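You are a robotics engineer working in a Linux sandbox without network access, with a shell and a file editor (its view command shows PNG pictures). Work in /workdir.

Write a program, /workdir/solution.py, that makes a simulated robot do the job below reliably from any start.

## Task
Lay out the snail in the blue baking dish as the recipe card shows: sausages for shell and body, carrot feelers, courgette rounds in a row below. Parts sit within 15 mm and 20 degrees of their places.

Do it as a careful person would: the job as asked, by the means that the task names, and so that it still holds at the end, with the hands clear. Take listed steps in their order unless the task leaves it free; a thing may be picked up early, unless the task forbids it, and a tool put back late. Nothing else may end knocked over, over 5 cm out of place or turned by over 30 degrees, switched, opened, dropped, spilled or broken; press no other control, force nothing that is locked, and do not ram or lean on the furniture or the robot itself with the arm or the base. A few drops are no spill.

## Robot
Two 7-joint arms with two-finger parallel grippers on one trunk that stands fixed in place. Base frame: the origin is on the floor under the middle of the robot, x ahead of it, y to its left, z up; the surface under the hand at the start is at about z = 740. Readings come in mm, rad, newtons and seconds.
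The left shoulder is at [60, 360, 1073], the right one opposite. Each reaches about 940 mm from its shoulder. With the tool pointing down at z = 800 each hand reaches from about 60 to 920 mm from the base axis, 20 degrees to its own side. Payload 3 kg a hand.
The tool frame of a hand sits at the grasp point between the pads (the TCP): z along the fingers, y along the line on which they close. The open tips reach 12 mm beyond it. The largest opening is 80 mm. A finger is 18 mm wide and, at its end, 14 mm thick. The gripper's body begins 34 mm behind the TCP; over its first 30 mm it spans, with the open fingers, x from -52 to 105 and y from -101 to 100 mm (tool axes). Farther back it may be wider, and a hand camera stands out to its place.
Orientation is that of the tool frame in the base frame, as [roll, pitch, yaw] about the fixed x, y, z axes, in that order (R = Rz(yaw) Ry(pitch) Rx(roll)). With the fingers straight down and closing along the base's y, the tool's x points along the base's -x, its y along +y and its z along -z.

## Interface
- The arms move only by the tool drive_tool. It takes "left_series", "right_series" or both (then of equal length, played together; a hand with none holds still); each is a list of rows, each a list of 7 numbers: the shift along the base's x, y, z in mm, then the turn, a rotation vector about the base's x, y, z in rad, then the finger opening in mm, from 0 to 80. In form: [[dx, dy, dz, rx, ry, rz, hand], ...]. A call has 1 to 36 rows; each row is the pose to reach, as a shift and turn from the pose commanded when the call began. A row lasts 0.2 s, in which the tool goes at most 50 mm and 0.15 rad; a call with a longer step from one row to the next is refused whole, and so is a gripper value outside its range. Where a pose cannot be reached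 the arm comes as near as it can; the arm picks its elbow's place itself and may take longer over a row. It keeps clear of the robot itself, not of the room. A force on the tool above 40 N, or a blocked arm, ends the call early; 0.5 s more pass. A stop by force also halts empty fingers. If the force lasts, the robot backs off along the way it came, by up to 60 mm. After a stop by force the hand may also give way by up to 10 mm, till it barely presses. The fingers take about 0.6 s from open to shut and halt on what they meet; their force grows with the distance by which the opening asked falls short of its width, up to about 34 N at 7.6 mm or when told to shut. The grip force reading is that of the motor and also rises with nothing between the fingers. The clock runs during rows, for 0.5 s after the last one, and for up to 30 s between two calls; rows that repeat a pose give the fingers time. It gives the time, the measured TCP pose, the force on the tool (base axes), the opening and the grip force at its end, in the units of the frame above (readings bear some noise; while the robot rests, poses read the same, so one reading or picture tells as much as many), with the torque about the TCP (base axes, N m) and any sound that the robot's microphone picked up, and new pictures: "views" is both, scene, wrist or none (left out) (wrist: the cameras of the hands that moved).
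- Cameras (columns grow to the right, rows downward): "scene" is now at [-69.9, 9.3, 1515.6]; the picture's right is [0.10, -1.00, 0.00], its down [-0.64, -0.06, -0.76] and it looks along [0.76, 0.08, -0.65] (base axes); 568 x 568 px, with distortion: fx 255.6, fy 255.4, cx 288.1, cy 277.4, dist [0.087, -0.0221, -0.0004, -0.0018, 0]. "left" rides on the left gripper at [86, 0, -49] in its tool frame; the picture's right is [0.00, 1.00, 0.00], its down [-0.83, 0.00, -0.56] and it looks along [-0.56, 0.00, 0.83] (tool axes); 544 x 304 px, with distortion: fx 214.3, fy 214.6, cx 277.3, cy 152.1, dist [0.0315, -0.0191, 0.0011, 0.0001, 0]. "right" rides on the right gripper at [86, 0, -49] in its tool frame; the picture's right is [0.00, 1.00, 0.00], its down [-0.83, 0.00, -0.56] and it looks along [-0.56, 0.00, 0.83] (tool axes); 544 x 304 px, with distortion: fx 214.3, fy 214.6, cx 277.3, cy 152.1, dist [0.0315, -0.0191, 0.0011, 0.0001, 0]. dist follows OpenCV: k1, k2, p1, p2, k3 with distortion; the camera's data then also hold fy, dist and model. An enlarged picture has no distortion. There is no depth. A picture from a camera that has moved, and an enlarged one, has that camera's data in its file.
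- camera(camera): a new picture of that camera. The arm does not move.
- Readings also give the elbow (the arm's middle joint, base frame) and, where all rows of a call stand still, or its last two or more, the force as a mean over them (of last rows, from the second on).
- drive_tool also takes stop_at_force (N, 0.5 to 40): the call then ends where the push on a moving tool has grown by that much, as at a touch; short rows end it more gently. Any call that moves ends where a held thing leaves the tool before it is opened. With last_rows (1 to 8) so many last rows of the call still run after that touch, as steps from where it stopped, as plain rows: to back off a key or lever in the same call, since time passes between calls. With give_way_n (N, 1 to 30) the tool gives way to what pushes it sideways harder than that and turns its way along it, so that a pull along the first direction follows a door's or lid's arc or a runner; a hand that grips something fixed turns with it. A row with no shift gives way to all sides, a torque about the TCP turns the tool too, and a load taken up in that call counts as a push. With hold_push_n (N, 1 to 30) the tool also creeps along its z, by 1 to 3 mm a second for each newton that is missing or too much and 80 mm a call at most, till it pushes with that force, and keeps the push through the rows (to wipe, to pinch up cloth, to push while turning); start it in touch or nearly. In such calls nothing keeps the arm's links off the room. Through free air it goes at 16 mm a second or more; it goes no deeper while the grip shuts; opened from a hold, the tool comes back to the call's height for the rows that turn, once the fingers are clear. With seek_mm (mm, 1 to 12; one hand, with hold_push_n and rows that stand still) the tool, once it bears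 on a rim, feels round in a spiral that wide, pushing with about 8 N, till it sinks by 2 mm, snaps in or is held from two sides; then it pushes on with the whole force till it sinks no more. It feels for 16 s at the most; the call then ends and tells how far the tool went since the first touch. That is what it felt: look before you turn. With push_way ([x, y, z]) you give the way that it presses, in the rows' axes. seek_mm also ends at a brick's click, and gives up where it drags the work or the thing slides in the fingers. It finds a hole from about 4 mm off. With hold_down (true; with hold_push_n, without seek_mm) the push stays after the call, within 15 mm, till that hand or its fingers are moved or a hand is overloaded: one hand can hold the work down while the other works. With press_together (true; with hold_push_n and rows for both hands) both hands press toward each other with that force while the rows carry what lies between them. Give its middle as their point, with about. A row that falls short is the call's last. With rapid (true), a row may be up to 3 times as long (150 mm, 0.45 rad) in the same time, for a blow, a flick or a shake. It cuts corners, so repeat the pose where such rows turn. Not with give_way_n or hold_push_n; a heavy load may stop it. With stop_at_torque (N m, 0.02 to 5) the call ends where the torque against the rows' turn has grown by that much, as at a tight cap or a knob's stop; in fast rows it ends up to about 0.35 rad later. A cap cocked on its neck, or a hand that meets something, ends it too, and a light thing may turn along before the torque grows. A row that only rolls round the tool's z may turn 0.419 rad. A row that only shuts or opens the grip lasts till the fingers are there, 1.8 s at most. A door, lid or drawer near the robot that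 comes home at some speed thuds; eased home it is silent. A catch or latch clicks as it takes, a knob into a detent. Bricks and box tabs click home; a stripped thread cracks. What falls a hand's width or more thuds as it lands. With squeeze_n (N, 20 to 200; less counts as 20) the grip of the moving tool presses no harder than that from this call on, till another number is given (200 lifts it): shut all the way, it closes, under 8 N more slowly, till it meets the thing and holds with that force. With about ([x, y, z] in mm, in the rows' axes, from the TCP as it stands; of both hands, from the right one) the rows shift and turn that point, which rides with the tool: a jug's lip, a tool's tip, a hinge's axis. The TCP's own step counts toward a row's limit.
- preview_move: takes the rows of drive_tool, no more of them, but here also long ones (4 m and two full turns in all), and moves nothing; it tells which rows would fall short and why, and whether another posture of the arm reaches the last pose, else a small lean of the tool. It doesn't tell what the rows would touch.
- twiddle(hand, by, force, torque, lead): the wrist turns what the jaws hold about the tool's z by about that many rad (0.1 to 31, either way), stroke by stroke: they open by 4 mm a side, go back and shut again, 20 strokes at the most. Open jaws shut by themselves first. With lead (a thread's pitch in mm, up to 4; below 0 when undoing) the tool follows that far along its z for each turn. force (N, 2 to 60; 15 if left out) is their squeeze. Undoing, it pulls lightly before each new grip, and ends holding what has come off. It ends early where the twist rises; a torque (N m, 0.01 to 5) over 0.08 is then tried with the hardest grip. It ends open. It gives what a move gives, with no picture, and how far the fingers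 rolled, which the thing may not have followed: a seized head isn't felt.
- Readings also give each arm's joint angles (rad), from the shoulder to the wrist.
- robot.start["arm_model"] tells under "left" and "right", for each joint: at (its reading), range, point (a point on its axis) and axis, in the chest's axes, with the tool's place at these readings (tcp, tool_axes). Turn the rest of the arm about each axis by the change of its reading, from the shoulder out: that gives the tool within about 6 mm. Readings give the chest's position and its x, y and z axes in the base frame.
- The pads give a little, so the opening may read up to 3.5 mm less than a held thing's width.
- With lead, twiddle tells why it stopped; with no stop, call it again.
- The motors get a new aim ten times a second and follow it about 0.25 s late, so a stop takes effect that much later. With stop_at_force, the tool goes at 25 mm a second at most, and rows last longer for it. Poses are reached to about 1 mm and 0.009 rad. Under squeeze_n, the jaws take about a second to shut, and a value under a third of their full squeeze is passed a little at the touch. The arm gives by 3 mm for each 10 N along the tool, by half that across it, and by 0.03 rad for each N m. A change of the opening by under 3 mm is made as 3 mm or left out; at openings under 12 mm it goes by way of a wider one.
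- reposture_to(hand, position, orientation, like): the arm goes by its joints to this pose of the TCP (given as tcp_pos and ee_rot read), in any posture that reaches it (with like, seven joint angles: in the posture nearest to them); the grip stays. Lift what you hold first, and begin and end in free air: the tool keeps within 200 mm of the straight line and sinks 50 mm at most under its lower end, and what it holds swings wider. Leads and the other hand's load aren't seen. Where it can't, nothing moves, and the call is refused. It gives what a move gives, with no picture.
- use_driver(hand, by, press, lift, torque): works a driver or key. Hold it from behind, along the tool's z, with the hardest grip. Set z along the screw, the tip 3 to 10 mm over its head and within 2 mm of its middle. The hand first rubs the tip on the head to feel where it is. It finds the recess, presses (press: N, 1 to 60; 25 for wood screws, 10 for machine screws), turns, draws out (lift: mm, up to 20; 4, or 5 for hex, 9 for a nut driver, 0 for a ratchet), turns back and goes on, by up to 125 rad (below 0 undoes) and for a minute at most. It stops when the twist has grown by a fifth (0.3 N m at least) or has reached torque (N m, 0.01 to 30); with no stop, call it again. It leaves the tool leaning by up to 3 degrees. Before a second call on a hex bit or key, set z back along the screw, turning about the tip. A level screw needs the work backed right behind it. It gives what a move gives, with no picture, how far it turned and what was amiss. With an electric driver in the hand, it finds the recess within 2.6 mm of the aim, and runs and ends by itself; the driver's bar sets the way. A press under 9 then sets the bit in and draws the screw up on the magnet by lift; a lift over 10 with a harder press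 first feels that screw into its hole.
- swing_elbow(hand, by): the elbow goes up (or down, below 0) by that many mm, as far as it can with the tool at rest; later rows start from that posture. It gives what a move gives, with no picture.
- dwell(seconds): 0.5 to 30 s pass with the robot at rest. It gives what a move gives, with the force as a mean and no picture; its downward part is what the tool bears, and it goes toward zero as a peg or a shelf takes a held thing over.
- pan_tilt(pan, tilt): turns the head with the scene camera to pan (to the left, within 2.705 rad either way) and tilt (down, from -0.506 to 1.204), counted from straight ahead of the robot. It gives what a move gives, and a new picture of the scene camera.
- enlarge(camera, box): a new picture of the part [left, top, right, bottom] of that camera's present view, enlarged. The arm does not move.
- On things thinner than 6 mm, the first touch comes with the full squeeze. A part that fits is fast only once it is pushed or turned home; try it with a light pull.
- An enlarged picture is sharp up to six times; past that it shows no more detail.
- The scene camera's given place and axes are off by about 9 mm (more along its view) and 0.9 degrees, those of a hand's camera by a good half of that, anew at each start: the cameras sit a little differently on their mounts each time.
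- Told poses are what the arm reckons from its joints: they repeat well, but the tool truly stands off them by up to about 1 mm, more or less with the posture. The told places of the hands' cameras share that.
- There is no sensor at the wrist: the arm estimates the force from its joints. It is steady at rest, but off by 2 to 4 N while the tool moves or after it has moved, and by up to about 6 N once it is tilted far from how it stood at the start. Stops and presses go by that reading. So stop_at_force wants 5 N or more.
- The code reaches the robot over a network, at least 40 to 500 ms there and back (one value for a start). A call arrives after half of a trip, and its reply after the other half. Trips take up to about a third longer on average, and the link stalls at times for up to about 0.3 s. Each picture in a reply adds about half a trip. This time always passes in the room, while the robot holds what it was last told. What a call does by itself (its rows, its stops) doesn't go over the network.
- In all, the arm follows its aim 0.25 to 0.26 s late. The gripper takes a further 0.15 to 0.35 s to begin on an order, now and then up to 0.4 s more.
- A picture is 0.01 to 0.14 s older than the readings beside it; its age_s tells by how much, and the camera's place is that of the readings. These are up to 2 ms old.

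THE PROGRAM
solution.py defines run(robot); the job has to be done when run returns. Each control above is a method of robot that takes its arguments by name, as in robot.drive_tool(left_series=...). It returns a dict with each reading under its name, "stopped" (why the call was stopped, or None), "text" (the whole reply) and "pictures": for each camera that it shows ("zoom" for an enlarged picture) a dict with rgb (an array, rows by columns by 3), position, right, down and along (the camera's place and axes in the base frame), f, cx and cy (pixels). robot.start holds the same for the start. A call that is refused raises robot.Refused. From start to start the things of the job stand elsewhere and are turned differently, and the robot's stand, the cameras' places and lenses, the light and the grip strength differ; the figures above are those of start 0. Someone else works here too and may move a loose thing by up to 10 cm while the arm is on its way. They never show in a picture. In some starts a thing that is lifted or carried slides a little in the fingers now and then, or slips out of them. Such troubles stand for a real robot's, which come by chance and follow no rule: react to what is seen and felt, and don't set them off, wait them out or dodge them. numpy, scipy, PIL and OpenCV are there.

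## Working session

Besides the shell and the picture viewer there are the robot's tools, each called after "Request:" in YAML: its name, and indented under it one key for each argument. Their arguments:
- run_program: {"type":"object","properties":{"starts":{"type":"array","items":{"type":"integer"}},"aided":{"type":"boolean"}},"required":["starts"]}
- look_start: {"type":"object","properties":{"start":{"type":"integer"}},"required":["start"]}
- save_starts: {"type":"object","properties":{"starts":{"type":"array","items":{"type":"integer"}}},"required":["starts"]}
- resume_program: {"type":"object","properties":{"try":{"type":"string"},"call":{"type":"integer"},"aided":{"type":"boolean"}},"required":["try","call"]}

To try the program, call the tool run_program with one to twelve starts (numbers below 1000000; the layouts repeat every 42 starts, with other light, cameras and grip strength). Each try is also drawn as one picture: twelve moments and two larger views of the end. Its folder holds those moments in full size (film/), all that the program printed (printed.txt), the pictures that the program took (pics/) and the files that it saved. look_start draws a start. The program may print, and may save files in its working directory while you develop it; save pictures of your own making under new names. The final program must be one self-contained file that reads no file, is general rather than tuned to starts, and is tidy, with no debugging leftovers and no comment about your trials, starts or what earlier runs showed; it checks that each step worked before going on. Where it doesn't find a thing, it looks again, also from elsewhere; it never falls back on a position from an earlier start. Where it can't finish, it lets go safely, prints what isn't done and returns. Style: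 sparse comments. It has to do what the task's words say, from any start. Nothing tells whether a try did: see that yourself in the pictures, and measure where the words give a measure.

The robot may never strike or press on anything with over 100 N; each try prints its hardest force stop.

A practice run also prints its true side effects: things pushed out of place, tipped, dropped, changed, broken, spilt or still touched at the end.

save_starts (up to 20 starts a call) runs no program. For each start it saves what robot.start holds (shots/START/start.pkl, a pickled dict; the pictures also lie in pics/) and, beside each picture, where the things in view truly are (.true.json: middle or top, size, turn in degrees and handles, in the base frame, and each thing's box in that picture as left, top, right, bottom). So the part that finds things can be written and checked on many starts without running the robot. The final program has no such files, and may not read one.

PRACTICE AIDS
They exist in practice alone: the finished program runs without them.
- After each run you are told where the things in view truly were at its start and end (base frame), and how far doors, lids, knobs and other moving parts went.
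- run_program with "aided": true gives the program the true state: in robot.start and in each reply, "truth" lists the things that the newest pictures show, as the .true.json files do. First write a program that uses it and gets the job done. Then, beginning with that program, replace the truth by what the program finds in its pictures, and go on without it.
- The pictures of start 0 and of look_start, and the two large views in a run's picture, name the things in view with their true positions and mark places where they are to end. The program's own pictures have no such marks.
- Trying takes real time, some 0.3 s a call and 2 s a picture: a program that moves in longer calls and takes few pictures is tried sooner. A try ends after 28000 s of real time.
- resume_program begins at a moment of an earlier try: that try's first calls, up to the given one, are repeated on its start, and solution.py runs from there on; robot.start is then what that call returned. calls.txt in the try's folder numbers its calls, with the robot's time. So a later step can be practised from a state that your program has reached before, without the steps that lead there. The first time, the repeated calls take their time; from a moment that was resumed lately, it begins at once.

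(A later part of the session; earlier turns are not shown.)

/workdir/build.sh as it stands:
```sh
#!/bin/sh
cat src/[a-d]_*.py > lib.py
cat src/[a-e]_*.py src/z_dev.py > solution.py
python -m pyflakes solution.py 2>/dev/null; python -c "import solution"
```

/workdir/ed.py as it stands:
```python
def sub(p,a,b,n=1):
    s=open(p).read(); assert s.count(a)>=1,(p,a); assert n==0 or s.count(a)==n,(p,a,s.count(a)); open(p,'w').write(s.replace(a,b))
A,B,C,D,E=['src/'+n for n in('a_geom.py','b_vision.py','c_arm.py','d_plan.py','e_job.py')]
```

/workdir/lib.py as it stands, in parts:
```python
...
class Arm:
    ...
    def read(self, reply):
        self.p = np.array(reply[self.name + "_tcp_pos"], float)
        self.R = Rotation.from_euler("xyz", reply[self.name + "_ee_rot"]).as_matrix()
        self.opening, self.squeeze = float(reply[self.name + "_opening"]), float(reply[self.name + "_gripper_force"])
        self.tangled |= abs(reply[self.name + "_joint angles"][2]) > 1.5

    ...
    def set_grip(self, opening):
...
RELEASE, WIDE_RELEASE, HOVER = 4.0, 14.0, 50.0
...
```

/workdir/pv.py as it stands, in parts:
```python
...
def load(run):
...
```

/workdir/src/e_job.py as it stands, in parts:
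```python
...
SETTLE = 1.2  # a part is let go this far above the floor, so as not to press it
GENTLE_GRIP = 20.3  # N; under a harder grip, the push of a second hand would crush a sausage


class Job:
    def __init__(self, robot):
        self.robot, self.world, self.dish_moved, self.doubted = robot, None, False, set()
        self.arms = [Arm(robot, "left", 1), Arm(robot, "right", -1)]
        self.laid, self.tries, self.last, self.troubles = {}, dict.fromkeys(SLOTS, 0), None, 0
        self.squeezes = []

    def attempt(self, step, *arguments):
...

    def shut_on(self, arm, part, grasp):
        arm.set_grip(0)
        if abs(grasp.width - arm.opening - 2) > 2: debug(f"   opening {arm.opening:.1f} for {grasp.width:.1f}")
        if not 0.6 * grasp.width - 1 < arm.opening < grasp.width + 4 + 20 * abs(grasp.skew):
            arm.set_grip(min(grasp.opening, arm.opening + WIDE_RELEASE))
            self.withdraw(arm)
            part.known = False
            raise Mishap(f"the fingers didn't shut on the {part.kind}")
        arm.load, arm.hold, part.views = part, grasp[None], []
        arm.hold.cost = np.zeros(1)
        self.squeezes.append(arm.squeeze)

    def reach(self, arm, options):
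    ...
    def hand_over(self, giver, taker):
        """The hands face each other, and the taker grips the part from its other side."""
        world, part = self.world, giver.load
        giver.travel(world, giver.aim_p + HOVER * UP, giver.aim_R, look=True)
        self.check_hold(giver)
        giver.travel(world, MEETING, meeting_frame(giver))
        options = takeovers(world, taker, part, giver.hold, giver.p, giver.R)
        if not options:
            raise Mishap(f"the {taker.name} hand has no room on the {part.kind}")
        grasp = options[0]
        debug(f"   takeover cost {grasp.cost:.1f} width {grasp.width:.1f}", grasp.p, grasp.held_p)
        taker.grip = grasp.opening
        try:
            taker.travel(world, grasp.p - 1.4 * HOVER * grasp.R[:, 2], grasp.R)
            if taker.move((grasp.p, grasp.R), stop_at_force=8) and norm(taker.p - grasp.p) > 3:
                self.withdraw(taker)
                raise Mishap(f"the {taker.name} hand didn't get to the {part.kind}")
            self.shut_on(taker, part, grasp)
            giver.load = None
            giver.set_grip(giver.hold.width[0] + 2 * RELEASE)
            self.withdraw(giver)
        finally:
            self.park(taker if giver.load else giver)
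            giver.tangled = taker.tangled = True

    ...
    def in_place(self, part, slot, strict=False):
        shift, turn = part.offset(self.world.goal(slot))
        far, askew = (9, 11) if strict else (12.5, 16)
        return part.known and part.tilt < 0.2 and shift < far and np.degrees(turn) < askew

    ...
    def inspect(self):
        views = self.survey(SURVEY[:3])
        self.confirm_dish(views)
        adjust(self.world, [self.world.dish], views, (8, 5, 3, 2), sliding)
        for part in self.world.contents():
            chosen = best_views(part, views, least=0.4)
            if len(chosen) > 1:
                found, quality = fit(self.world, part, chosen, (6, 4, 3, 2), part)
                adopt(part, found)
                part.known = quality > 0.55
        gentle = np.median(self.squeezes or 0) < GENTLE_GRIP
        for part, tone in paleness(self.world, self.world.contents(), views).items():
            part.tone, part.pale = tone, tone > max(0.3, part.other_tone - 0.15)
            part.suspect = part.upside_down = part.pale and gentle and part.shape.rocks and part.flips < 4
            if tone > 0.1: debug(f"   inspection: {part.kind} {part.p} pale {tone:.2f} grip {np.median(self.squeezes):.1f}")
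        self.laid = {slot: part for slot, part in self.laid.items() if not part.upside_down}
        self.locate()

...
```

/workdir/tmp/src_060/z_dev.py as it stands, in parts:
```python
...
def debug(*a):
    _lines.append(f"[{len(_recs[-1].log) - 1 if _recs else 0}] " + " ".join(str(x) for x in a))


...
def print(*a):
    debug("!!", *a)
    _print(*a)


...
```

```bash
cd /workdir; cat src/z_dev.py | head -60; sed -n 1,140p src/a_geom.py
```

```text
# ---- dev recorder
import pickle as _pk, time as _time, traceback as _tb
np.set_printoptions(suppress=True, precision=1, linewidth=200)
_lines, _recs = [], []


def debug(*a):
    _lines.append(f"[{len(_recs[-1].log) - 1 if _recs else 0}] " + " ".join(str(x) for x in a))


_print = print


def print(*a):
    debug("!!", *a)
    _print(*a)


class _Rec:
    def __init__(s, robot):
        s.r, s.start, s.Refused, s.log = robot, robot.start, robot.Refused, []
        s.keep("start", {}, robot.start)

    def keep(s, name, kw, rep):
        rep = dict(rep)
        rep["pictures"] = {k: dict(c, rgb=cv2.imencode(".png", c["rgb"])[1]) for k, c in (rep.get("pictures") or {}).items()}
        s.log.append((name, kw, rep))

    def __getattr__(s, name):
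        def call(**kw):
            rep = getattr(s.r, name)(**kw)
            s.keep(name, kw, rep)
            return rep
        return call


_run = run


def run(robot):
    rec = _Rec(robot)
    _recs.append(rec)
    del _lines[:]
    t0, c0 = _time.time(), _time.process_time()
    try:
        _run(rec)
    except Exception:
        print(_tb.format_exc())
    finally:
        debug(f"real {_time.time() - t0:.0f} s, cpu {_time.process_time() - c0:.0f} s")
        _pk.dump(rec.log, open("log.pkl", "wb"))
        open("debug.txt", "w").write("\n".join(_lines) + "\n")
"""Lay out the sausage snail of the recipe card in the blue baking dish. Lengths are in mm."""
import contextlib
import copy
from collections import Counter

import cv2
import numpy as np
from scipy.ndimage import binary_fill_holes, map_coordinates, uniform_filter1d
from scipy.spatial import KDTree
from scipy.spatial.transform import Rotation

TABLE_Z, BOARD_Z, FLOOR_Z, RIM_Z = 740.0, 752.0, 758.0, 792.0
UP = np.array([0.0, 0.0, 1.0])
DOWN = np.diag([-1.0, 1.0, -1.0])
TIP = 12.4

# The card's view from above, step by step: kind, middle (right of and above the dish's middle), turn in degrees.
RECIPE = [
    [("round", x, -95.3, 0) for x in (150, 100, 50, 0, -50, -100, -150)],
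    [("horseshoe", -64.0, 17.8, 90), ("tight", -24.0, 34.8, -90), ("long", -85.1, 63.1, 45),
     ("long", -85.2, -27.5, 135), ("short", -4.4, 69.8, -45), ("short", -4.4, -0.5, -135)],
    [("straight", 12.5, -52.6, 0), ("straight", 85.5, -12.0, 68), ("carrot", 86.0, 71.6, 108),
     ("carrot", 137.3, 61.5, 50)],
]


# ---------------------------------------------------------------- geometry

def norm(a):
    return np.linalg.norm(a, axis=-1)


def unit(a):
    return a / (norm(a)[..., None] + 1e-12)


def dot(a, b):
    return (a * b).sum(-1)


def rot(vector):
    vector = np.array(vector, float)
    return Rotation.from_rotvec(vector.reshape(-1, 3)).as_matrix().reshape(*vector.shape, 3)


def inverse(matrix):
    return np.swapaxes(matrix, -1, -2)


def turned(matrix, vector):
    return (matrix @ vector[..., None])[..., 0]


def rotvec(matrix):
    return Rotation.from_matrix(matrix).as_rotvec()


def rot_z(angle):
    return rot(np.multiply.outer(angle, UP))


def wrap(angle):
    return (angle + np.pi) % (2 * np.pi) - np.pi


def swing(a, b):
    """The shortest turn from direction a to direction b, as a rotation vector."""
    axis = np.cross(a, b)
    return unit(axis) * np.arctan2(norm(axis), dot(a, b))[..., None]


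def rect_distance(points, hx, hy, corner=0.0):
    x, y = abs(points[..., 0]) - hx + corner, abs(points[..., 1]) - hy + corner
    return np.hypot(np.maximum(x, 0), np.maximum(y, 0)) + np.minimum(np.maximum(x, y), 0) - corner


def extrude(flat, height):
    return np.hypot(np.maximum(flat, 0), np.maximum(height, 0)) + np.minimum(np.maximum(flat, height), 0)


def rect_loop(hx, hy, corner, step):
    """Points round a rounded rectangle, and their outward normals."""
    points, normals = [], []
    for i, signs in enumerate([(1, 1, 0), (-1, 1, 0), (-1, -1, 0), (1, -1, 0)]):
        centre = np.array([hx - corner, hy - corner, 0]) * signs
        for a in (i + np.linspace(0, 1, 7 if corner else 2)) * np.pi / 2:
            normals.append(np.array([np.cos(a), np.sin(a), 0]))
            points.append(centre + corner * normals[-1])
        start, normal, length = points[-1], normals[-1], 2 * ((hy if i % 2 else hx) - corner)
        for s in np.linspace(0, length, int(length / step) + 2)[1:-1]:
            points.append(start + s * np.cross(UP, normal))
            normals.append(normal)
    return np.array(points), np.array(normals)


def product(*lists):
    return [grid.ravel() for grid in np.meshgrid(*lists, indexing="ij")]


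def disc(radius, step):
    x, y = product(*[np.arange(-radius, radius + 0.1, step)] * 2)
    points = np.stack([x, y, 0 * x], -1)
    return points[norm(points) < radius + step / 2]


def facing(normals, outward):
    return normals * np.where(dot(normals, outward) < 0, -1, 1)[:, None]


class Tube:
    """A sausage: an arc along x that bulges toward +y, with round ends."""
    colour, radius, half_height = "meat", 9.3, 9.0

    def __init__(self, bend, half_length):
        self.bend, self.half_length, self.half_angle = bend, half_length, half_length / bend
        self.hub = -bend * (1 + np.cos(self.half_angle)) / 2
        self.beads, self.tangents = self.spine(np.linspace(-half_length, half_length, 15))
        self.bead_radius, self.bulge = self.radius, self.beads[7, 1]
        self.rocks = 2 < self.bulge < 8
        ball = unit(np.array([(x, y, z) for x in (-1, 0, 1) for y in (-1, 0, 1) for z in (-1, 0, 1) if x or y or z]))
        self.skin = (self.beads[:, None] + ball * [self.radius, self.radius, self.half_height]).reshape(-1, 3)
        self.skin = self.skin[self.distance(self.skin) > -0.6]

    def spine(self, s):
        a = np.asarray(s) / self.bend
        return (np.stack([self.bend * np.sin(a), self.hub + self.bend * np.cos(a), 0 * a], -1),
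                np.stack([np.cos(a), -np.sin(a), 0 * a], -1))

    def distance(self, points):
        x, y = points[..., 0], points[..., 1] - self.hub
        a = np.clip(np.arctan2(x, y), -self.half_angle, self.half_angle)
        return np.sqrt((x - self.bend * np.sin(a)) ** 2 + (y - self.bend * np.cos(a)) ** 2
                       + points[..., 2] ** 2) - self.radius

    def grips(self):
        """Places to grip, the directions along the pads there, and their costs."""
        if self.bend < 25:
            return np.array([self.beads[7], self.beads[0] * (0, 1, 0)]), np.eye(3)[:2], np.array([0, 0.8])
        s = np.linspace(-1, 1, 13)
        return *self.spine(s * (self.half_length - 3)), 0.4 * s ** 2 + 0.8 * s ** 6
```

```bash
cd /workdir; cat mkprobe.py; ls -d runs/049* runs/05[0-9]*; for d in runs/049* runs/05[0-46-9]*; do echo "== $d"; head -c 900 $d/printed.txt; done
```

```text
import pickle,sys,numpy as np
L=pickle.load(open(f'runs/{sys.argv[1]}/log.pkl','rb'))
calls=[(n,{**kw,**({'views':'none'} if 'views' in kw else {})}) for n,kw,r in L[int(sys.argv[2])+1:int(sys.argv[3])+1]]
open('solution.py','w').write(f'''CALLS={calls!r}
def run(robot):
    for n,kw in CALLS:
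        r=getattr(robot,n)(**kw)
        a='left' if 'left_series' in kw else 'right'
        print(r[a+"_tcp_pos"],r[a+"_opening"],r[a+"_gripper_force"],r[a+"_ft_force"],(r["stopped"] or "")[:60])
''')
for n,kw in calls: print({k:(np.round(v[-1],2).tolist(),len(v)) if 'series' in k else v for k,v in kw.items()})
runs/049_start152
runs/050_start152
runs/051_start152
runs/052_start152
runs/053_start152
runs/054_start152
runs/055_start152
runs/055_start170
runs/055_start188
runs/055_start191
runs/055_start194
runs/055_start198
runs/055_start199
runs/055_start258
runs/056_start152
runs/057_start152
runs/058_start152
runs/059_start152
== runs/049_start152
22 23.0 1.2 23.0 1.5 [-1.3, 3.9, 2.1] 15.8 [626.1, -14.2, 973.1]
20.5 20.9 1.8 20.9 2.0 [-2.6, 1.9, 3.1] 15.8 [625.7, -13.8, 973.2]
19.7 20.9 1.9 20.9 1.7 [-3.5, 2.8, 2.8] 15.8 [625.4, -13.9, 973.1]
19.2 19.8 1.0 19.8 1.1 [-3.5, 2.5, 0.7] 15.8 [624.9, -14.0, 974.1]
18.7 19.1 0.1 19.1 1.1 [-2.7, 2.2, 1.8] 15.8 [624.7, -13.8, 974.5]
18.2 19.1 1.9 19.1 1.8 [-3.5, 2.7, 4.2] 15.8 [624.6, -13.7, 974.3]
17.7 18.4 2.5 18.4 3.1 [-2.9, 2.5, 3.0] 15.8 [625.2, -13.4, 975.0]
== runs/050_start152
== runs/051_start152
== runs/052_start152
== runs/053_start152
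18.5 | 18.7 0.2 | 18.7 0.1
17.7 | 18.4 1.2 | 18.4 1.0
17 | 16.2 22.2 | 15.8 22.6
16.3 | 16.6 21.8 | 15.5 21.9
15.6 | 16.9 2.9 | 16.9 2.6
15 | 16.9 4.7 | 16.9 4.1
14 | 16.6 8.1 | 16.6 7.3
0 | 15.1 22.0 | 15.1 21.5
16.3 | 17.3 2.5 | 17.3 2.7
0 | 15.5 19.2 | 15.5 19.3
17 | 17.3 1.7 | 17.3 1.8
0 | 15.1 22.3 | 15.1 22.0
17.7 | 18.4 0.1 | 18.4 0.0
0 | 15.1 22.1 | 15.1 22.1
18.8 | 18.4 0.1 | 18.4 0.1
== runs/054_start152
15.8 22.3
15.8 22.1
== runs/056_start152
33.5 [728.9, -23.0, 773.6]
== runs/057_start152
0 | 16.9 22.1 [-1.5, -1.3, 1.4] 
23.4 | 23.8 0.0 [-1.6, -1.5, 1.2] 
== runs/058_start152
[729.0, -23.0, 773.6] 16.9 22.1 [-1.5, -1.4, 1.4] 
[700.0, 82.2, 822.9] 16.6 22.0 [-0.6, -2.8, 0.4] 
[700.1, 81.9, 773.3] 16.6 21.9 [-0.2, -0.7, 1.6] stopped in row 3 (left hand): the force on the tool changed 
[700.1, 82.0, 773.3] 23.4 0.0 [-0.2, -0.8, 1.2] 
[700.3, 82.2, 845.1] 23.4 0.1 [0.0, -0.2, -0.9] 
== runs/059_start152
[729.0, -23.0, 773.6] 16.9 22.1 [-1.5, -1.4, 1.4] 
[700.0, 82.2, 822.9] 16.6 22.0 [-0.6, -2.8, 0.4] 
[699.9, 81.9, 773.8] 16.6 21.9 [-0.7, -1.7, 1.1] 
[699.9, 82.0, 773.8] 23.4 0.0 [-0.8, -1.7, 1.1] 
[700.0, 82.3, 845.5] 23.4 0.1 [-0.1, -1.1, -0.4] 
```

```bash
cd /workdir; for r in 049 050 051 052 053 054; do echo "=== $r"; wc -l runs/${r}_start152/solution.py | cut -d' ' -f1; head -c 1500 runs/${r}_start152/solution.py; tail -3 runs/${r}_start152/calls.txt | cut -c1-200; done; ls *.md *.txt 2>/dev/null
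```

```text
=== 049
11
def run(robot):
    def grip(w, **k):
        r = robot.drive_tool(right_series=[[0, 0, 0, 0, 0, 0, w]], views="none", **k)
        return r
    for w in (22, 20.5, 19.7, 19.2, 18.7, 18.2, 17.7):
        r = grip(w, squeeze_n=20)
        r2 = robot.dwell(seconds=0.5)
        print(w, r["right_opening"], r["right_gripper_force"], r2["right_opening"], r2["right_gripper_force"], r2["right_ft_force"], r2["left_opening"], r2["right_tcp_pos"])
        if r2["right_gripper_force"] > 6:
            break
        grip(27, squeeze_n=20)
230 715.3 s drive_tool
231 716.4 s dwell
232 717.9 s drive_tool
=== 050
2
def run(robot):
    robot.dwell(seconds=0.5)
209 682.3 s drive_tool
210 687.2 s drive_tool
211 688.3 s dwell
=== 051
2
def run(robot):
    robot.dwell(seconds=0.5)
115 382.7 s drive_tool
116 386.3 s drive_tool
117 387.4 s dwell
=== 052
2
def run(robot):
    robot.dwell(seconds=0.5)
135 445.6 s drive_tool
136 448.2 s drive_tool
137 449.4 s dwell
=== 053
12
def run(robot):
    def grip(w, **k):
        r = robot.drive_tool(left_series=[[0, 0, 0, 0, 0, 0, w]], views="none", **k)
        r2 = robot.dwell(seconds=0.5)
        print(w, "|", r["left_opening"], r["left_gripper_force"], "|", r2["left_opening"], r2["left_gripper_force"])
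        return r2
    for w in (18.5, 17.7, 17, 16.3, 15.6, 15, 14):
        r = grip(w, squeeze_n=20)
        robot.drive_tool(left_series=[[0, 0, 0, 0, 0, 0, 27]], views="none", squeeze_n=20)
    for w in (16.3, 17, 17.7, 18.8):
        grip(0, squeeze_n=20)
        grip(w, squeeze_n=20)
241 718.3 s dwell
242 719.7 s drive_tool
243 720.9 s dwell
=== 054
4
def run(robot):
    for _ in range(2):
        r = robot.dwell(seconds=30)
        print(r["left_opening"], r["left_gripper_force"])
210 687.2 s drive_tool
211 717.8 s dwell
212 748.4 s dwell
```

```bash
cd /workdir; cat > t_grip.py <<'EOF'
import glob,re,pickle,numpy as np
out={}
for f in sorted(glob.glob('runs/0[3-6]*_start*/log.pkl')):
    s=int(re.search(r'start(\d+)',f).group(1))
    if s in out: continue
    try: L=pickle.load(open(f,'rb'))
    except Exception as e: continue
    g={'left':[],'right':[]}
    for n,kw,r in L:
        for a in g:
            if a+'_series' in kw and kw[a+'_series'][-1][6]==0 and r[a+'_opening']>8: g[a].append(r[a+'_gripper_force'])
    if g['left'] and g['right']: out[s]=(np.median(g['left']),np.median(g['right']))
v=np.array(list(out.values())); print(len(v),np.sort(v.mean(1)).round(1), np.abs(v[:,0]-v[:,1]).max())
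print({s:round(np.mean(x),1) for s,x in out.items() if np.mean(x)>19.5})
EOF
python t_grip.py
```

```text
71 [15.7 15.8 15.9 16.  16.2 16.2 16.4 16.4 16.5 16.5 16.6 16.6 16.7 16.8
 16.8 16.9 16.9 17.  17.  17.1 17.4 17.4 17.4 17.4 17.4 17.5 17.6 17.7
 17.8 17.8 17.8 17.8 17.8 17.9 17.9 17.9 17.9 18.  18.  18.  18.  18.
 18.1 18.1 18.2 18.2 18.2 18.2 18.2 18.3 18.3 18.3 18.4 18.4 18.4 18.4
 18.5 18.5 18.6 18.6 19.2 19.4 20.  20.8 20.9 21.  21.  21.8 21.9 21.9
 22. ] 1.3999999999999986
{115: np.float64(21.9), 64: np.float64(21.8), 134: np.float64(20.9), 152: np.float64(22.0), 194: np.float64(20.8), 258: np.float64(21.0), 182: np.float64(21.9), 37: np.float64(20.0), 38: np.float64(21.0)}
```

```bash
cd /workdir; python - <<'EOF'
import pickle,numpy as np
np.set_printoptions(suppress=True,precision=1,linewidth=200)
L=pickle.load(open('runs/062_start38/log.pkl','rb'))
for i in list(range(125,148)):
    n,kw,r=L[i]; a='left' if 'left_series' in kw else 'right'
    print(i,n,a,len(kw.get(a+'_series',[])),kw.get(a+'_series',[[0]*7])[-1][6],{k:v for k,v in kw.items() if 'series' not in k},np.array(r[a+'_tcp_pos']),r[a+'_opening'],r[a+'_gripper_force'])
EOF
sed -n '126,132p' runs/062_start38/calls.txt; cp solution.py tmp/dev_062.py; mkdir -p tmp/src_062; cp src/*.py tmp/src_062/
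```

```text
125 drive_tool left 4 23.249791679784003 {'views': 'wrist'} [747.2  59.1 846. ] 23.2 0.0
126 drive_tool left 18 33.245299148157784 {'views': 'wrist'} [485.9 438.8 806.3] 33.2 0.1
127 drive_tool left 3 33.245299148157784 {'views': 'none', 'stop_at_force': 8} [489.5 434.7 757. ] 33.2 0.0
128 drive_tool left 1 0.0 {'views': 'none', 'squeeze_n': 20} [489.4 434.8 757. ] 17.7 21.2
129 drive_tool left 21 0.0 {'views': 'wrist'} [ 695.8 -124.8  825. ] 17.4 20.9
130 drive_tool left 3 0.0 {'views': 'none', 'stop_at_force': 6} [ 695.2 -124.8  776.1] 17.4 20.9
131 drive_tool left 1 23.245299148157777 {'views': 'none', 'squeeze_n': 20} [ 695.3 -124.8  776.3] 23.6 0.0
132 drive_tool left 4 23.245299148157777 {'views': 'wrist'} [ 694.  -122.3  848.4] 23.6 0.0
133 drive_tool left 22 23.245299148157777 {'views': 'none'} [630.8 -37.5 910.1] 23.6 0.0
134 drive_tool left 8 23.245299148157777 {'views': 'wrist'} [610.3 -11.  929.4] 23.6 0.1
135 drive_tool left 9 23.245299148157777 {'views': 'wrist'} [600.6  29.6 999.8] 23.6 0.1
136 drive_tool left 15 23.245299148157777 {'views': 'wrist'} [ 641.4   98.8 1000.4] 23.6 0.0
137 drive_tool left 17 23.245299148157777 {'views': 'none'} [ 590.2  560.5 1009.7] 23.6 0.0
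138 drive_tool right 17 54.9 {'views': 'wrist'} [610.3 -50.5 930. ] 54.6 0.0
139 drive_tool right 9 54.9 {'views': 'wrist'} [ 601.   -91.  1000.1] 54.6 0.0
140 drive_tool right 15 54.9 {'views': 'wrist'} [ 640.5 -160.9 1000.1] 54.6 0.0
141 drive_tool right 9 33.25962695309315 {'views': 'wrist'} [ 689.  -128.6  822.6] 33.5 0.1
142 drive_tool right 3 33.25962695309315 {'views': 'none', 'stop_at_force': 8} [ 688.4 -128.9  772.9] 33.5 0.0
143 drive_tool right 1 0.0 {'views': 'none', 'squeeze_n': 20} [ 688.4 -128.9  773. ] 17.7 20.6
144 drive_tool right 9 0.0 {'views': 'wrist'} [634.7  64.9 823.1] 17.7 21.3
145 drive_tool right 3 0.0 {'views': 'none', 'stop_at_force': 6} [634.3  64.4 774.3] 17.7 21.0
146 drive_tool right 1 23.259626953087434 {'views': 'none', 'squeeze_n': 20} [634.3  64.4 774.3] 23.6 0.0
147 drive_tool right 4 23.259626953087434 {'views': 'wrist'} [634.8  64.2 846.4] 23.6 0.2
126 400.4 s drive_tool
127 403.5 s drive_tool
128 404.8 s drive_tool
129 409.9 s drive_tool
130 413.0 s drive_tool
131 414.4 s drive_tool
132 415.9 s drive_tool
```

```bash
cd /workdir; cat > solution.py <<'EOF'
def run(robot):
    def grip(w, **k):
        r = robot.drive_tool(right_series=[[0, 0, 0, 0, 0, 0, w]], views="none", **k)
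        r2 = robot.dwell(seconds=1.0)
        print(w, "|", r["right_opening"], r["right_gripper_force"], "|", r2["right_opening"], r2["right_gripper_force"])
        return r2
    for w in (15, 14, 13, 16, 17, 15.5, 12):
        grip(w, squeeze_n=20)
        robot.drive_tool(right_series=[[0, 0, 0, 0, 0, 0, 27]], views="none", squeeze_n=20)
    for w in (14, 15, 16, 13):
        grip(0, squeeze_n=20)
        grip(w, squeeze_n=20)
    robot.drive_tool(right_series=[[0, 0, 0, 0, 0, 0, 27]], views="none", squeeze_n=20)
    robot.drive_tool(right_series=[[0, 0, 40, 0, 0, 0, 27]], views="none", squeeze_n=20)
EOF
```

```text
(no output)
```

Request:
resume_program:
  try: "062_start38"
  call: 142

```text
start 38: the program ran to its end; ended at 511 s after 39 calls; force stops 0; side effects: none; picture: runs/063_start38/film.png
truly, at the start (base frame, mm): tight curled sausage middle [484.0, -39.0, 749.0], turned -69.0 degrees; horseshoe sausage middle [740.0, 225.0, 761.0], turned 0.0 degrees; short curved sausage middle [462.0, 149.0, 749.0], turned -12.0 degrees; short curved sausage middle [727.0, 381.0, 761.0], turned -162.0 degrees; long curved sausage middle [633.0, 338.0, 761.0], turned -88.0 degrees; long curved sausage middle [488.0, 425.0, 749.0], turned -134.0 degrees; straight sausage middle [569.0, -439.0, 761.0], turned -83.0 degrees; straight sausage middle [755.0, -473.0, 758.0], turned 114.0 degrees; carrot stick middle [765.0, -340.0, 758.0], turned -106.0 degrees; carrot stick middle [637.0, -425.0, 758.0], turned -142.0 degrees; courgette round middle [749.0, -277.0, 759.0], turned 1.0 degrees; courgette round middle [829.0, -437.0, 759.0], turned 152.0 degrees; courgette round middle [847.0, -369.0, 756.0], turned -118.0 degrees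; courgette round middle [667.0, -294.0, 759.0], turned -170.0 degrees; courgette round middle [451.0, -229.0, 747.0], turned -70.0 degrees; courgette round middle [605.0, -347.0, 759.0], turned 160.0 degrees
truly, at the end (base frame, mm): tight curled sausage middle [706.0, -7.0, 767.0], turned -179.0 degrees; horseshoe sausage middle [688.0, 34.0, 767.0], turned 0.0 degrees; short curved sausage middle [462.0, 149.0, 749.0], turned -12.0 degrees; short curved sausage middle [727.0, 381.0, 761.0], turned -162.0 degrees; long curved sausage middle [738.0, 59.0, 767.0], turned -45.0 degrees; long curved sausage middle [693.0, -134.0, 767.0], turned -134.0 degrees; straight sausage middle [569.0, -439.0, 761.0], turned -83.0 degrees; carrot stick middle [765.0, -340.0, 758.0], turned -106.0 degrees; carrot stick middle [637.0, -425.0, 758.0], turned -142.0 degrees; courgette round middle [577.0, -29.0, 765.0], turned -3.0 degrees; courgette round middle [578.0, 69.0, 765.0], turned -23.0 degrees; courgette round middle [576.0, 120.0, 765.0], turned -144.0 degrees; courgette round middle [577.0, -80.0, 765.0], turned -156.0 degrees; courgette round middle [577.0, -130.0, 765.0], turned -147.0 degrees; courgette round middle [578.0, 20.0, 765.0], turned 158.0 degrees; courgette round middle [575.0, -181.0, 765.0], turned -125.0 degrees
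15 | 18.6 10.1 | 18.6 9.8
14 | 18.3 12.4 | 18.3 12.0
13 | 18.0 15.7 | 18.3 12.4
16 | 18.9 8.0 | 18.9 7.5
17 | 18.9 6.0 | 18.9 5.3
15.5 | 18.6 9.3 | 18.6 9.4
12 | 18.0 21.0 | 17.7 21.1
0 | 17.7 20.7 | 17.7 20.6
14 | 18.3 11.9 | 18.3 11.6
0 | 17.7 20.5 | 17.7 21.2
15 | 18.6 10.5 | 18.6 9.8
0 | 17.7 21.3 | 17.7 21.4
16 | 18.6 8.3 | 18.6 7.6
0 | 17.7 21.4 | 17.7 21.2
13 | 18.0 13.2 | 18.0 13.5
```

```bash
cd /workdir; ./build.sh; wc -l solution.py; sed -n 140,367p src/a_geom.py
```

```text
1803 solution.py
        return *self.spine(s * (self.half_length - 3)), 0.4 * s ** 2 + 0.8 * s ** 6

    def drag_points(self):
        """Pairs of places on the top, for the two fingertips: wide apart along it, or close together across it."""
        along = self.spine(np.array([[-0.6, 0.6], [-0.85, 0.2], [-0.2, 0.85]]) * self.half_length)[0]
        place, turn = product(np.array([-0.7, 0, 0.7]) * self.half_length, np.arange(1, 6) * np.pi / 6)
        middles, tangents = self.spine(place)
        ways = 8 * turned(rot_z(turn), tangents)
        return np.vstack([along, np.stack([middles - ways, middles + ways], 1)]) + self.half_height * UP

    def extent(self, centre, along, across):
        """From where to where the part reaches across a grip, between the pads."""
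        beads = self.spine(np.linspace(-1, 1, 61) * self.half_length)[0] - centre[:, None]
        square = self.radius ** 2 - np.maximum(abs(dot(beads, along[:, None])) - 9, 0) ** 2
        middle, half = dot(beads, across[:, None]), np.where(square > 0, np.sqrt(abs(square)), -np.inf)
        return (middle - half).min(1), (middle + half).max(1)

    def outline(self, eye):
        sight = unit(self.beads - eye)
        side = unit(np.cross(self.tangents, sight))
        centres, normals = [self.beads, self.beads], [side, -side]
        a = np.linspace(0, np.pi, 9)[1:-1, None]
        for i, way in ((0, -1), (-1, 1)):
            centres.append(np.tile(self.beads[i], (len(a), 1)))
            normals.append(np.cos(a) * side[i] + way * np.sin(a) * np.cross(sight[i], side[i]))
        normals = np.vstack(normals)
        points = np.vstack(centres) + self.radius * normals
        free = norm(np.cross(self.beads - eye, unit(points - eye)[:, None])).min(1) > self.radius - 0.4
        free[1::2] &= norm(points[1::2] - (0, self.hub, 0)) > 15
        return points[free], normals[free]


class Slab:
    """An upright prism on a rounded rectangle."""
    rocks = False

    def __init__(self, colour, hx, hy, corner, half_height, step=5.0):
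        self.colour, self.size, self.half_height = colour, (hx, hy, corner), half_height
        self.loop, self.normals = rect_loop(hx, hy, corner, step)
        self.skin = np.vstack([self.loop + z * half_height * UP for z in (-1, 0, 1)])
        self.beads, self.bead_radius = (self.loop - 0.8 * half_height * self.normals)[::2], 1.25 * half_height

    def distance(self, points):
        return extrude(rect_distance(points, *self.size), abs(points[..., 2]) - self.half_height)

    def grips(self):
        if self.size[2]:
            return np.zeros((12, 3)), rot_z(np.arange(12) * np.pi / 12)[..., 0], np.zeros(12)
        centres = np.vstack([np.outer(np.arange(-18, 19, 6), (1, 0, 0)), np.outer((-6, -3, 0, 3, 6), (0, 1, 0))])
        return centres, np.eye(3)[[0] * 7 + [1] * 5], norm(centres / (18, 6, 1)) ** 2 + np.repeat((0, 0.6), (7, 5))

    def drag_points(self):
        ways = rot_z(np.arange(6) * np.pi / 6)[..., 0] * np.maximum(0.55 * np.array(self.size), 8)
        pairs = (disc(17, 8.5)[:, None, None] + np.stack([-ways, ways], 1)).reshape(-1, 2, 3)
        return pairs[rect_distance(pairs, *self.size).max(1) < 1.8] + self.half_height * UP

    def extent(self, centre, along, across):
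        reach = dot(self.skin - centre[:, None], across[:, None])
        return reach.min(1), reach.max(1)

    def outline(self, eye):
        front = dot(self.loop - eye, self.normals) < 0
        points, normals = [], []
        for way in (1, -1):
            edge = self.loop + way * self.half_height * UP
            shown = front != (way * eye[2] > self.half_height)
            across = unit(np.cross(np.cross(UP, self.normals), edge - eye))
            points.append(edge[shown])
            normals.append(facing(across, self.normals + way * UP)[shown])
        flip = front != np.roll(front, 1)
        for z in (-0.5, 0, 0.5):
            edge = (self.loop + np.roll(self.loop, 1, 0))[flip] / 2 + z * self.half_height * UP
            points.append(edge)
            normals.append(facing(unit(np.cross(UP, edge - eye)), edge))
        return np.vstack(points), np.vstack(normals)


class Dish:
    """Its origin is the middle of the rim."""
    colour, size, half_height = "blue", (135.0, 190.0, 25.0), RIM_Z - 2.5 - BOARD_Z

    def __init__(self):
        self.loop, self.normals = rect_loop(*self.size, 12.0)

    def distance(self, points):
        """For clearance, the wall's outer corners count as square."""
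        inner, outer, z = rect_distance(points, *self.size), rect_distance(points, *self.size[:2]), points[..., 2]
        wall = np.maximum(outer - 3, -inner - 4)
        return np.minimum(extrude(wall, z - 2.5), extrude(inner, z + RIM_Z - 2.5 - FLOOR_Z))

    def outline(self, eye):
        sight = unit(self.loop - eye)
        normals = facing(unit(np.cross(np.cross(UP, self.normals), sight)), self.normals)
        shown = dot(sight, self.normals) > -0.12
        return (self.loop + 2.5 * normals)[shown], normals[shown]


SHAPES = {
    "long": Tube(71.0, 44.2), "short": Tube(54.3, 31.0), "horseshoe": Tube(37.0, 46.8), "tight": Tube(20.2, 19.4),
    "straight": Tube(1e4, 38.2), "carrot": Slab("orange", 25, 6.5, 0, 6.5), "round": Slab("green", 18, 18, 18, 7),
    "board": Slab("white", 170, 430, 0, 6, 20.0), "dish": Dish(),
}
PERIOD = {"round": np.pi / 12, "straight": np.pi, "carrot": np.pi}


class Body:
    def __init__(self, kind, p=(0, 0, 0), R=np.eye(3)):
        self.kind, self.shape = kind, SHAPES[kind]
        self.p, self.R = np.array(p, float), R
        self.flat, self.views, self.tone, self.other_tone = True, [], 0.0, 0.0
        self.known = self.suspect = self.pale = self.upside_down = False
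        self.searches = self.relays = self.misses = self.flips = 0

    def moved(self, p, R):
        other = copy.copy(self)
        other.p, other.R = np.array(p, float), R
        return other

    def local(self, points):
        return (points - self.p) @ self.R

    def world(self, points):
        return points @ self.R.T + self.p

    def distance(self, points):
        return self.shape.distance(self.local(points))

    @property
    def yaw(self):
        return np.arctan2(self.R[1, 0], self.R[0, 0])

    @property
    def tilt(self):
        return np.arccos(min(abs(self.R[2, 2]), 1.0))

    def face_up(self):
        """Of the poses that look alike, take the one with z uppermost."""
        if self.kind == "straight":
            y = unit(np.cross(UP, self.R[:, 0]))
            self.R = np.column_stack([self.R[:, 0], y, np.cross(self.R[:, 0], y)])
        elif self.kind == "carrot":
            self.R = max((self.R @ rot([k * np.pi / 2, 0, 0]) for k in range(4)), key=lambda R: R[2, 2])
        elif self.R[2, 2] < 0:
            self.R = self.R @ DOWN

    def offset(self, other):
        """How far apart two poses of a part are, in mm and rad."""
        period = PERIOD.get(self.kind, 2 * np.pi)
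        turn = abs((self.yaw - other.yaw + period / 2) % period - period / 2)
        return norm(self.p - other.p), 0.0 if self.kind == "round" else turn


class World:
    """The table with the board, the dish, the card that leans behind them, and the parts."""
    CARD_FOOT, CARD_MIDDLE, CARD_HALF, CARD_LEAN = 198.0, 17.0, 218.0, 0.34

    def __init__(self, x, y, yaw):
        self.dish = Body("dish", (x, y, RIM_Z - 2.5), rot_z(yaw))
        self.board = Body("board", (x, y, BOARD_Z - 6), rot_z(yaw))
        self.parts = [Body(slot[0]) for step in RECIPE for slot in step]
        self.failed_grasps = []

    def goal(self, slot):
        kind, right, above, turn = slot
        p = self.dish.world(np.array([above, -right, 0.0]))
        p[2] = FLOOR_Z + SHAPES[kind].half_height
        return Body(kind, p, rot_z(self.dish.yaw + np.radians(turn - 90)))

    def level(self, points):
        on_board = rect_distance(self.board.local(points), *self.board.shape.size) < 0
        in_dish = rect_distance(self.dish.local(points), *Dish.size) < 0
        return np.where(in_dish, FLOOR_Z, np.where(on_board, BOARD_Z, TABLE_Z))

    def behind_card(self, local):
        return (local[..., 0] - self.CARD_FOOT - self.CARD_LEAN * (local[..., 2] + 6)) / np.hypot(1, self.CARD_LEAN)

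    def card_distance(self, points):
        local = self.board.local(points)
        return extrude(-self.behind_card(local), abs(local[..., 1] - self.CARD_MIDDLE) - self.CARD_HALF) - 3

    def fixed_distance(self, points):
        return np.minimum.reduce([points[..., 2] - TABLE_Z, self.board.distance(points), self.dish.distance(points),
                                  self.card_distance(points)])

    def others(self, skip=None):
        return [part for part in self.parts if part.known and part is not skip]

    def contents(self):
        return [part for part in self.others() if self.level(part.p) == FLOOR_Z]

    def part_distance(self, points, skip=None):
        result = np.full(points.shape[:-1], 60.0)
        x, y = np.ascontiguousarray(points[..., 0]), np.ascontiguousarray(points[..., 1])
        low = points[..., 2] < 815
        for part in self.others(skip):
            near = low & (abs(x - part.p[0]) < 85) & (abs(y - part.p[1]) < 85)
            result[near] = np.minimum(result[near], part.distance(points[near]))
        return result

    def distance(self, points, skip=None):
        return np.minimum(self.fixed_distance(points), self.part_distance(points, skip))

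    def hidden(self, eye, points):
        """Whether the board's edge, the dish's wall or the card stands between the eye and the points."""
        def sight_at(z):
            return points + (eye - points) * ((z - points[:, 2]) / (eye[2] - points[:, 2]))[:, None]
        board = (points[:, 2] < BOARD_Z - 0.5) & (self.board.distance(sight_at(BOARD_Z)) < 1)
        foot, rim = (rect_distance(self.dish.local(q), *Dish.size) for q in (points, sight_at(RIM_Z)))
        wall = (points[:, 2] < RIM_Z - 8) & ((foot * rim < 0) | (abs(rim) < 6))
        a, b = self.board.local(points), self.board.local(eye)
        depth_a, depth_b = self.behind_card(a), self.behind_card(b)
        crossing = a[:, 1] + (b[1] - a[:, 1]) * depth_a / np.maximum(depth_a - depth_b, 1e-6)
        return board | wall | ((depth_a > 0) & (abs(crossing - self.CARD_MIDDLE) < self.CARD_HALF))


def finger_points(opening):
    """The outline of both fingers in the tool frame: a block at the tip, flaring out toward the hand."""
    one = [(x, y, z) for x in (-9, -3, 3, 9) for y, z in
           ((0, TIP), (7, TIP), (14, TIP), (14, 7), (14, 2), (14, -3), (17.5, -9), (21, -15), (24.5, -21), (29, -29))]
    one = np.array(one + [(x, 0, 5) for x in (-9, 9)], float)
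    one = one + np.multiply.outer(np.asarray(opening) / 2, (0, 1, 0))[..., None, :]
    return np.concatenate([one, one * (1, -1, 1)], -2)


HAND_POINTS = np.vstack([rect_loop(30, 101, 0, 16)[0] - 34 * UP, rect_loop(52, 101, 0, 40)[0] - 62 * UP,
                         rect_loop(20, 23, 0, 16)[0] + (86, 0, -36), rect_loop(24, 23, 0, 30)[0] + (94, 0, -70),
                         rect_loop(11, 60, 0, 16)[0] + (-41, 0, -40)]
                        + [rect_loop(60, 60, 60, 99)[0][::4] - z * UP for z in (130, 200, 260)])
```

```bash
cd /workdir; cat > t_ho.py <<'EOF'
import pickle,numpy as np,sys,re
np.set_printoptions(suppress=True,precision=1,linewidth=200)
for run in sys.argv[1:]:
    L=pickle.load(open(f'runs/{run}/log.pkl','rb'))
    for m in re.finditer(r'\[(\d+)\] +takeover (.*)',open(f'runs/{run}/debug.txt').read()):
        k=int(m.group(1)); print(run,m.group(0)[:90])
        for i in range(k-2,min(k+9,len(L))):
            n,kw,r=L[i]; a='left' if 'left_series' in kw else 'right'
            print('  ',i,n[:5],a[0],len(kw.get(a+'_series',[])),round(kw.get(a+'_series',[[0]*7])[-1][6],1),'| L',r['left_opening'],r['left_gripper_force'],np.array(r['left_ft_force']),'| R',r['right_opening'],r['right_gripper_force'],np.array(r['right_ft_force']),(r['stopped'] or '')[:40])
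EOF
python t_ho.py 062_start80; grep -c "turn over" runs/060_start*/debug.txt; head -40 runs/053_start152/calls.txt | tail -3; grep -n "takeover\|turn over" runs/048_start152/debug.txt
```

```text
062_start80 [129]    takeover cost 1.1 width 19.2 [621.6  13.3 975.7] [23.6 11.1 13.8]
   127 drive r 1 0.0 | L 23.4 0.2 [-0.6  0.2  0. ] | R 17.5 17.8 [0.  0.2 0.8] 
   128 drive r 4 0.0 | L 23.4 0.1 [ 0.1  0.1 -0.2] | R 17.5 18.2 [-1.4  0.3  1.8] 
   129 drive r 19 0.0 | L 23.4 0.1 [-1.2 -0.1 -0.5] | R 17.5 17.7 [-0.3  2.3  0.5] 
   130 drive l 23 30.2 | L 30.4 0.1 [-0.5  2.3  1.9] | R 17.5 18.2 [-0.5  2.6  0.3] 
   131 drive l 4 30.2 | L 30.4 0.1 [-0.7  1.8  1.1] | R 17.5 17.8 [-0.9  2.6  0.5] 
   132 drive l 1 0.0 | L 17.8 16.8 [-0.4  1.4  1.4] | R 17.5 18.4 [-1.2  2.7  1.1] 
   133 drive r 1 27.2 | L 17.8 16.1 [-0.4  1.9  1.5] | R 27.6 0.1 [-1.7  1.1  1.7] 
   134 drive r 4 27.2 | L 17.8 15.8 [-0.5  2.3  0.8] | R 27.6 0.1 [0.2 3.6 1.8] 
   135 drive r 30 27.2 | L 17.8 16.2 [0.5 2.7 1.2] | R 27.6 0.1 [-1.5  2.2 -0.3] 
   136 drive l 31 0.0 | L 17.8 16.3 [-0.2  0.3 -0.8] | R 27.6 0.1 [ 0.1  1.8 -0.1] 
   137 drive l 3 0.0 | L 17.8 16.0 [-1.1  0.5 -0.4] | R 27.6 0.0 [ 0.2  1.7 -0.1] 
runs/060_start134/debug.txt:0
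runs/060_start152/debug.txt:0
runs/060_start171/debug.txt:0
runs/060_start172/debug.txt:0
runs/060_start173/debug.txt:0
runs/060_start175/debug.txt:0
runs/060_start176/debug.txt:0
runs/060_start177/debug.txt:0
runs/060_start179/debug.txt:0
runs/060_start181/debug.txt:0
runs/060_start182/debug.txt:0
runs/060_start191/debug.txt:1
38 148.4 s drive_tool
39 153.7 s drive_tool
40 156.9 s drive_tool
19:[109]   turn over tight [741.6 -34.4 767. ] cost 2.3 right [ 4.3 -0.   5.9]
21:[114]    takeover cost 1.5 width 23.3 [602.5  13.4 919.2] [-0.  -1.9  7.9]
41:[204]   turn over short [742.5 -33.8 767. ] cost 4.7 left [-24.7  10.4   5.9]
42:[209]    takeover cost 3.5 width 19.5 [625.8 -14.2 972. ] [ 24.7 -10.4   7.9]
```

```bash
cd /workdir; cat > /tmp/e.py <<'EOF'
from ed import *
sub(E,"GENTLE_GRIP = 20.3  # N; under a harder grip, the push of a second hand would crush a sausage\n","LIGHT_PINCH = 4.5  # an opening this far under a sausage's width grips it lightly enough to bear a second hand's push\n")
sub(E,"        self.squeezes = []\n","")
sub(E,"        self.squeezes.append(arm.squeeze)\n","")
sub(E,"""    def shut_on(self, arm, part, grasp):
        arm.set_grip(0)
""","""    def shut_on(self, arm, part, grasp, opening=0.0):
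        arm.set_grip(opening)
""")
sub(E,"""            self.shut_on(taker, part, grasp)
            giver.load = None
            giver.set_grip(giver.hold.width[0] + 2 * RELEASE)
""","""            giver.set_grip(giver.opening + 2 - LIGHT_PINCH)
            self.shut_on(taker, part, grasp, grasp.width - LIGHT_PINCH)
            debug("   light grips", giver.grip, giver.opening, giver.squeeze, "|", taker.grip, taker.opening, taker.squeeze)
            giver.load = None
            giver.set_grip(giver.hold.width[0] + 2 * RELEASE)
            taker.set_grip(0)
""")
sub(E,"        gentle = np.median(self.squeezes or 0) < GENTLE_GRIP\n","")
sub(E,"part.pale and gentle and part.shape.rocks","part.pale and part.shape.rocks")
sub(E," grip {np.median(self.squeezes):.1f}","")
sub(E,"far, askew = (9, 11) if strict","far, askew = (10.5, 11) if strict")
EOF
PYTHONPATH=. python /tmp/e.py; ./build.sh; grep -n "squeez" solution.py
```

```text
856:        self.opening, self.squeeze = float(reply[self.name + "_opening"]), float(reply[self.name + "_gripper_force"])
924:            self.move(squeeze_n=20)
925:            holding = not self.grip and self.squeeze > 8
1580:            debug("   light grips", giver.grip, giver.opening, giver.squeeze, "|", taker.grip, taker.opening, taker.squeeze)
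```

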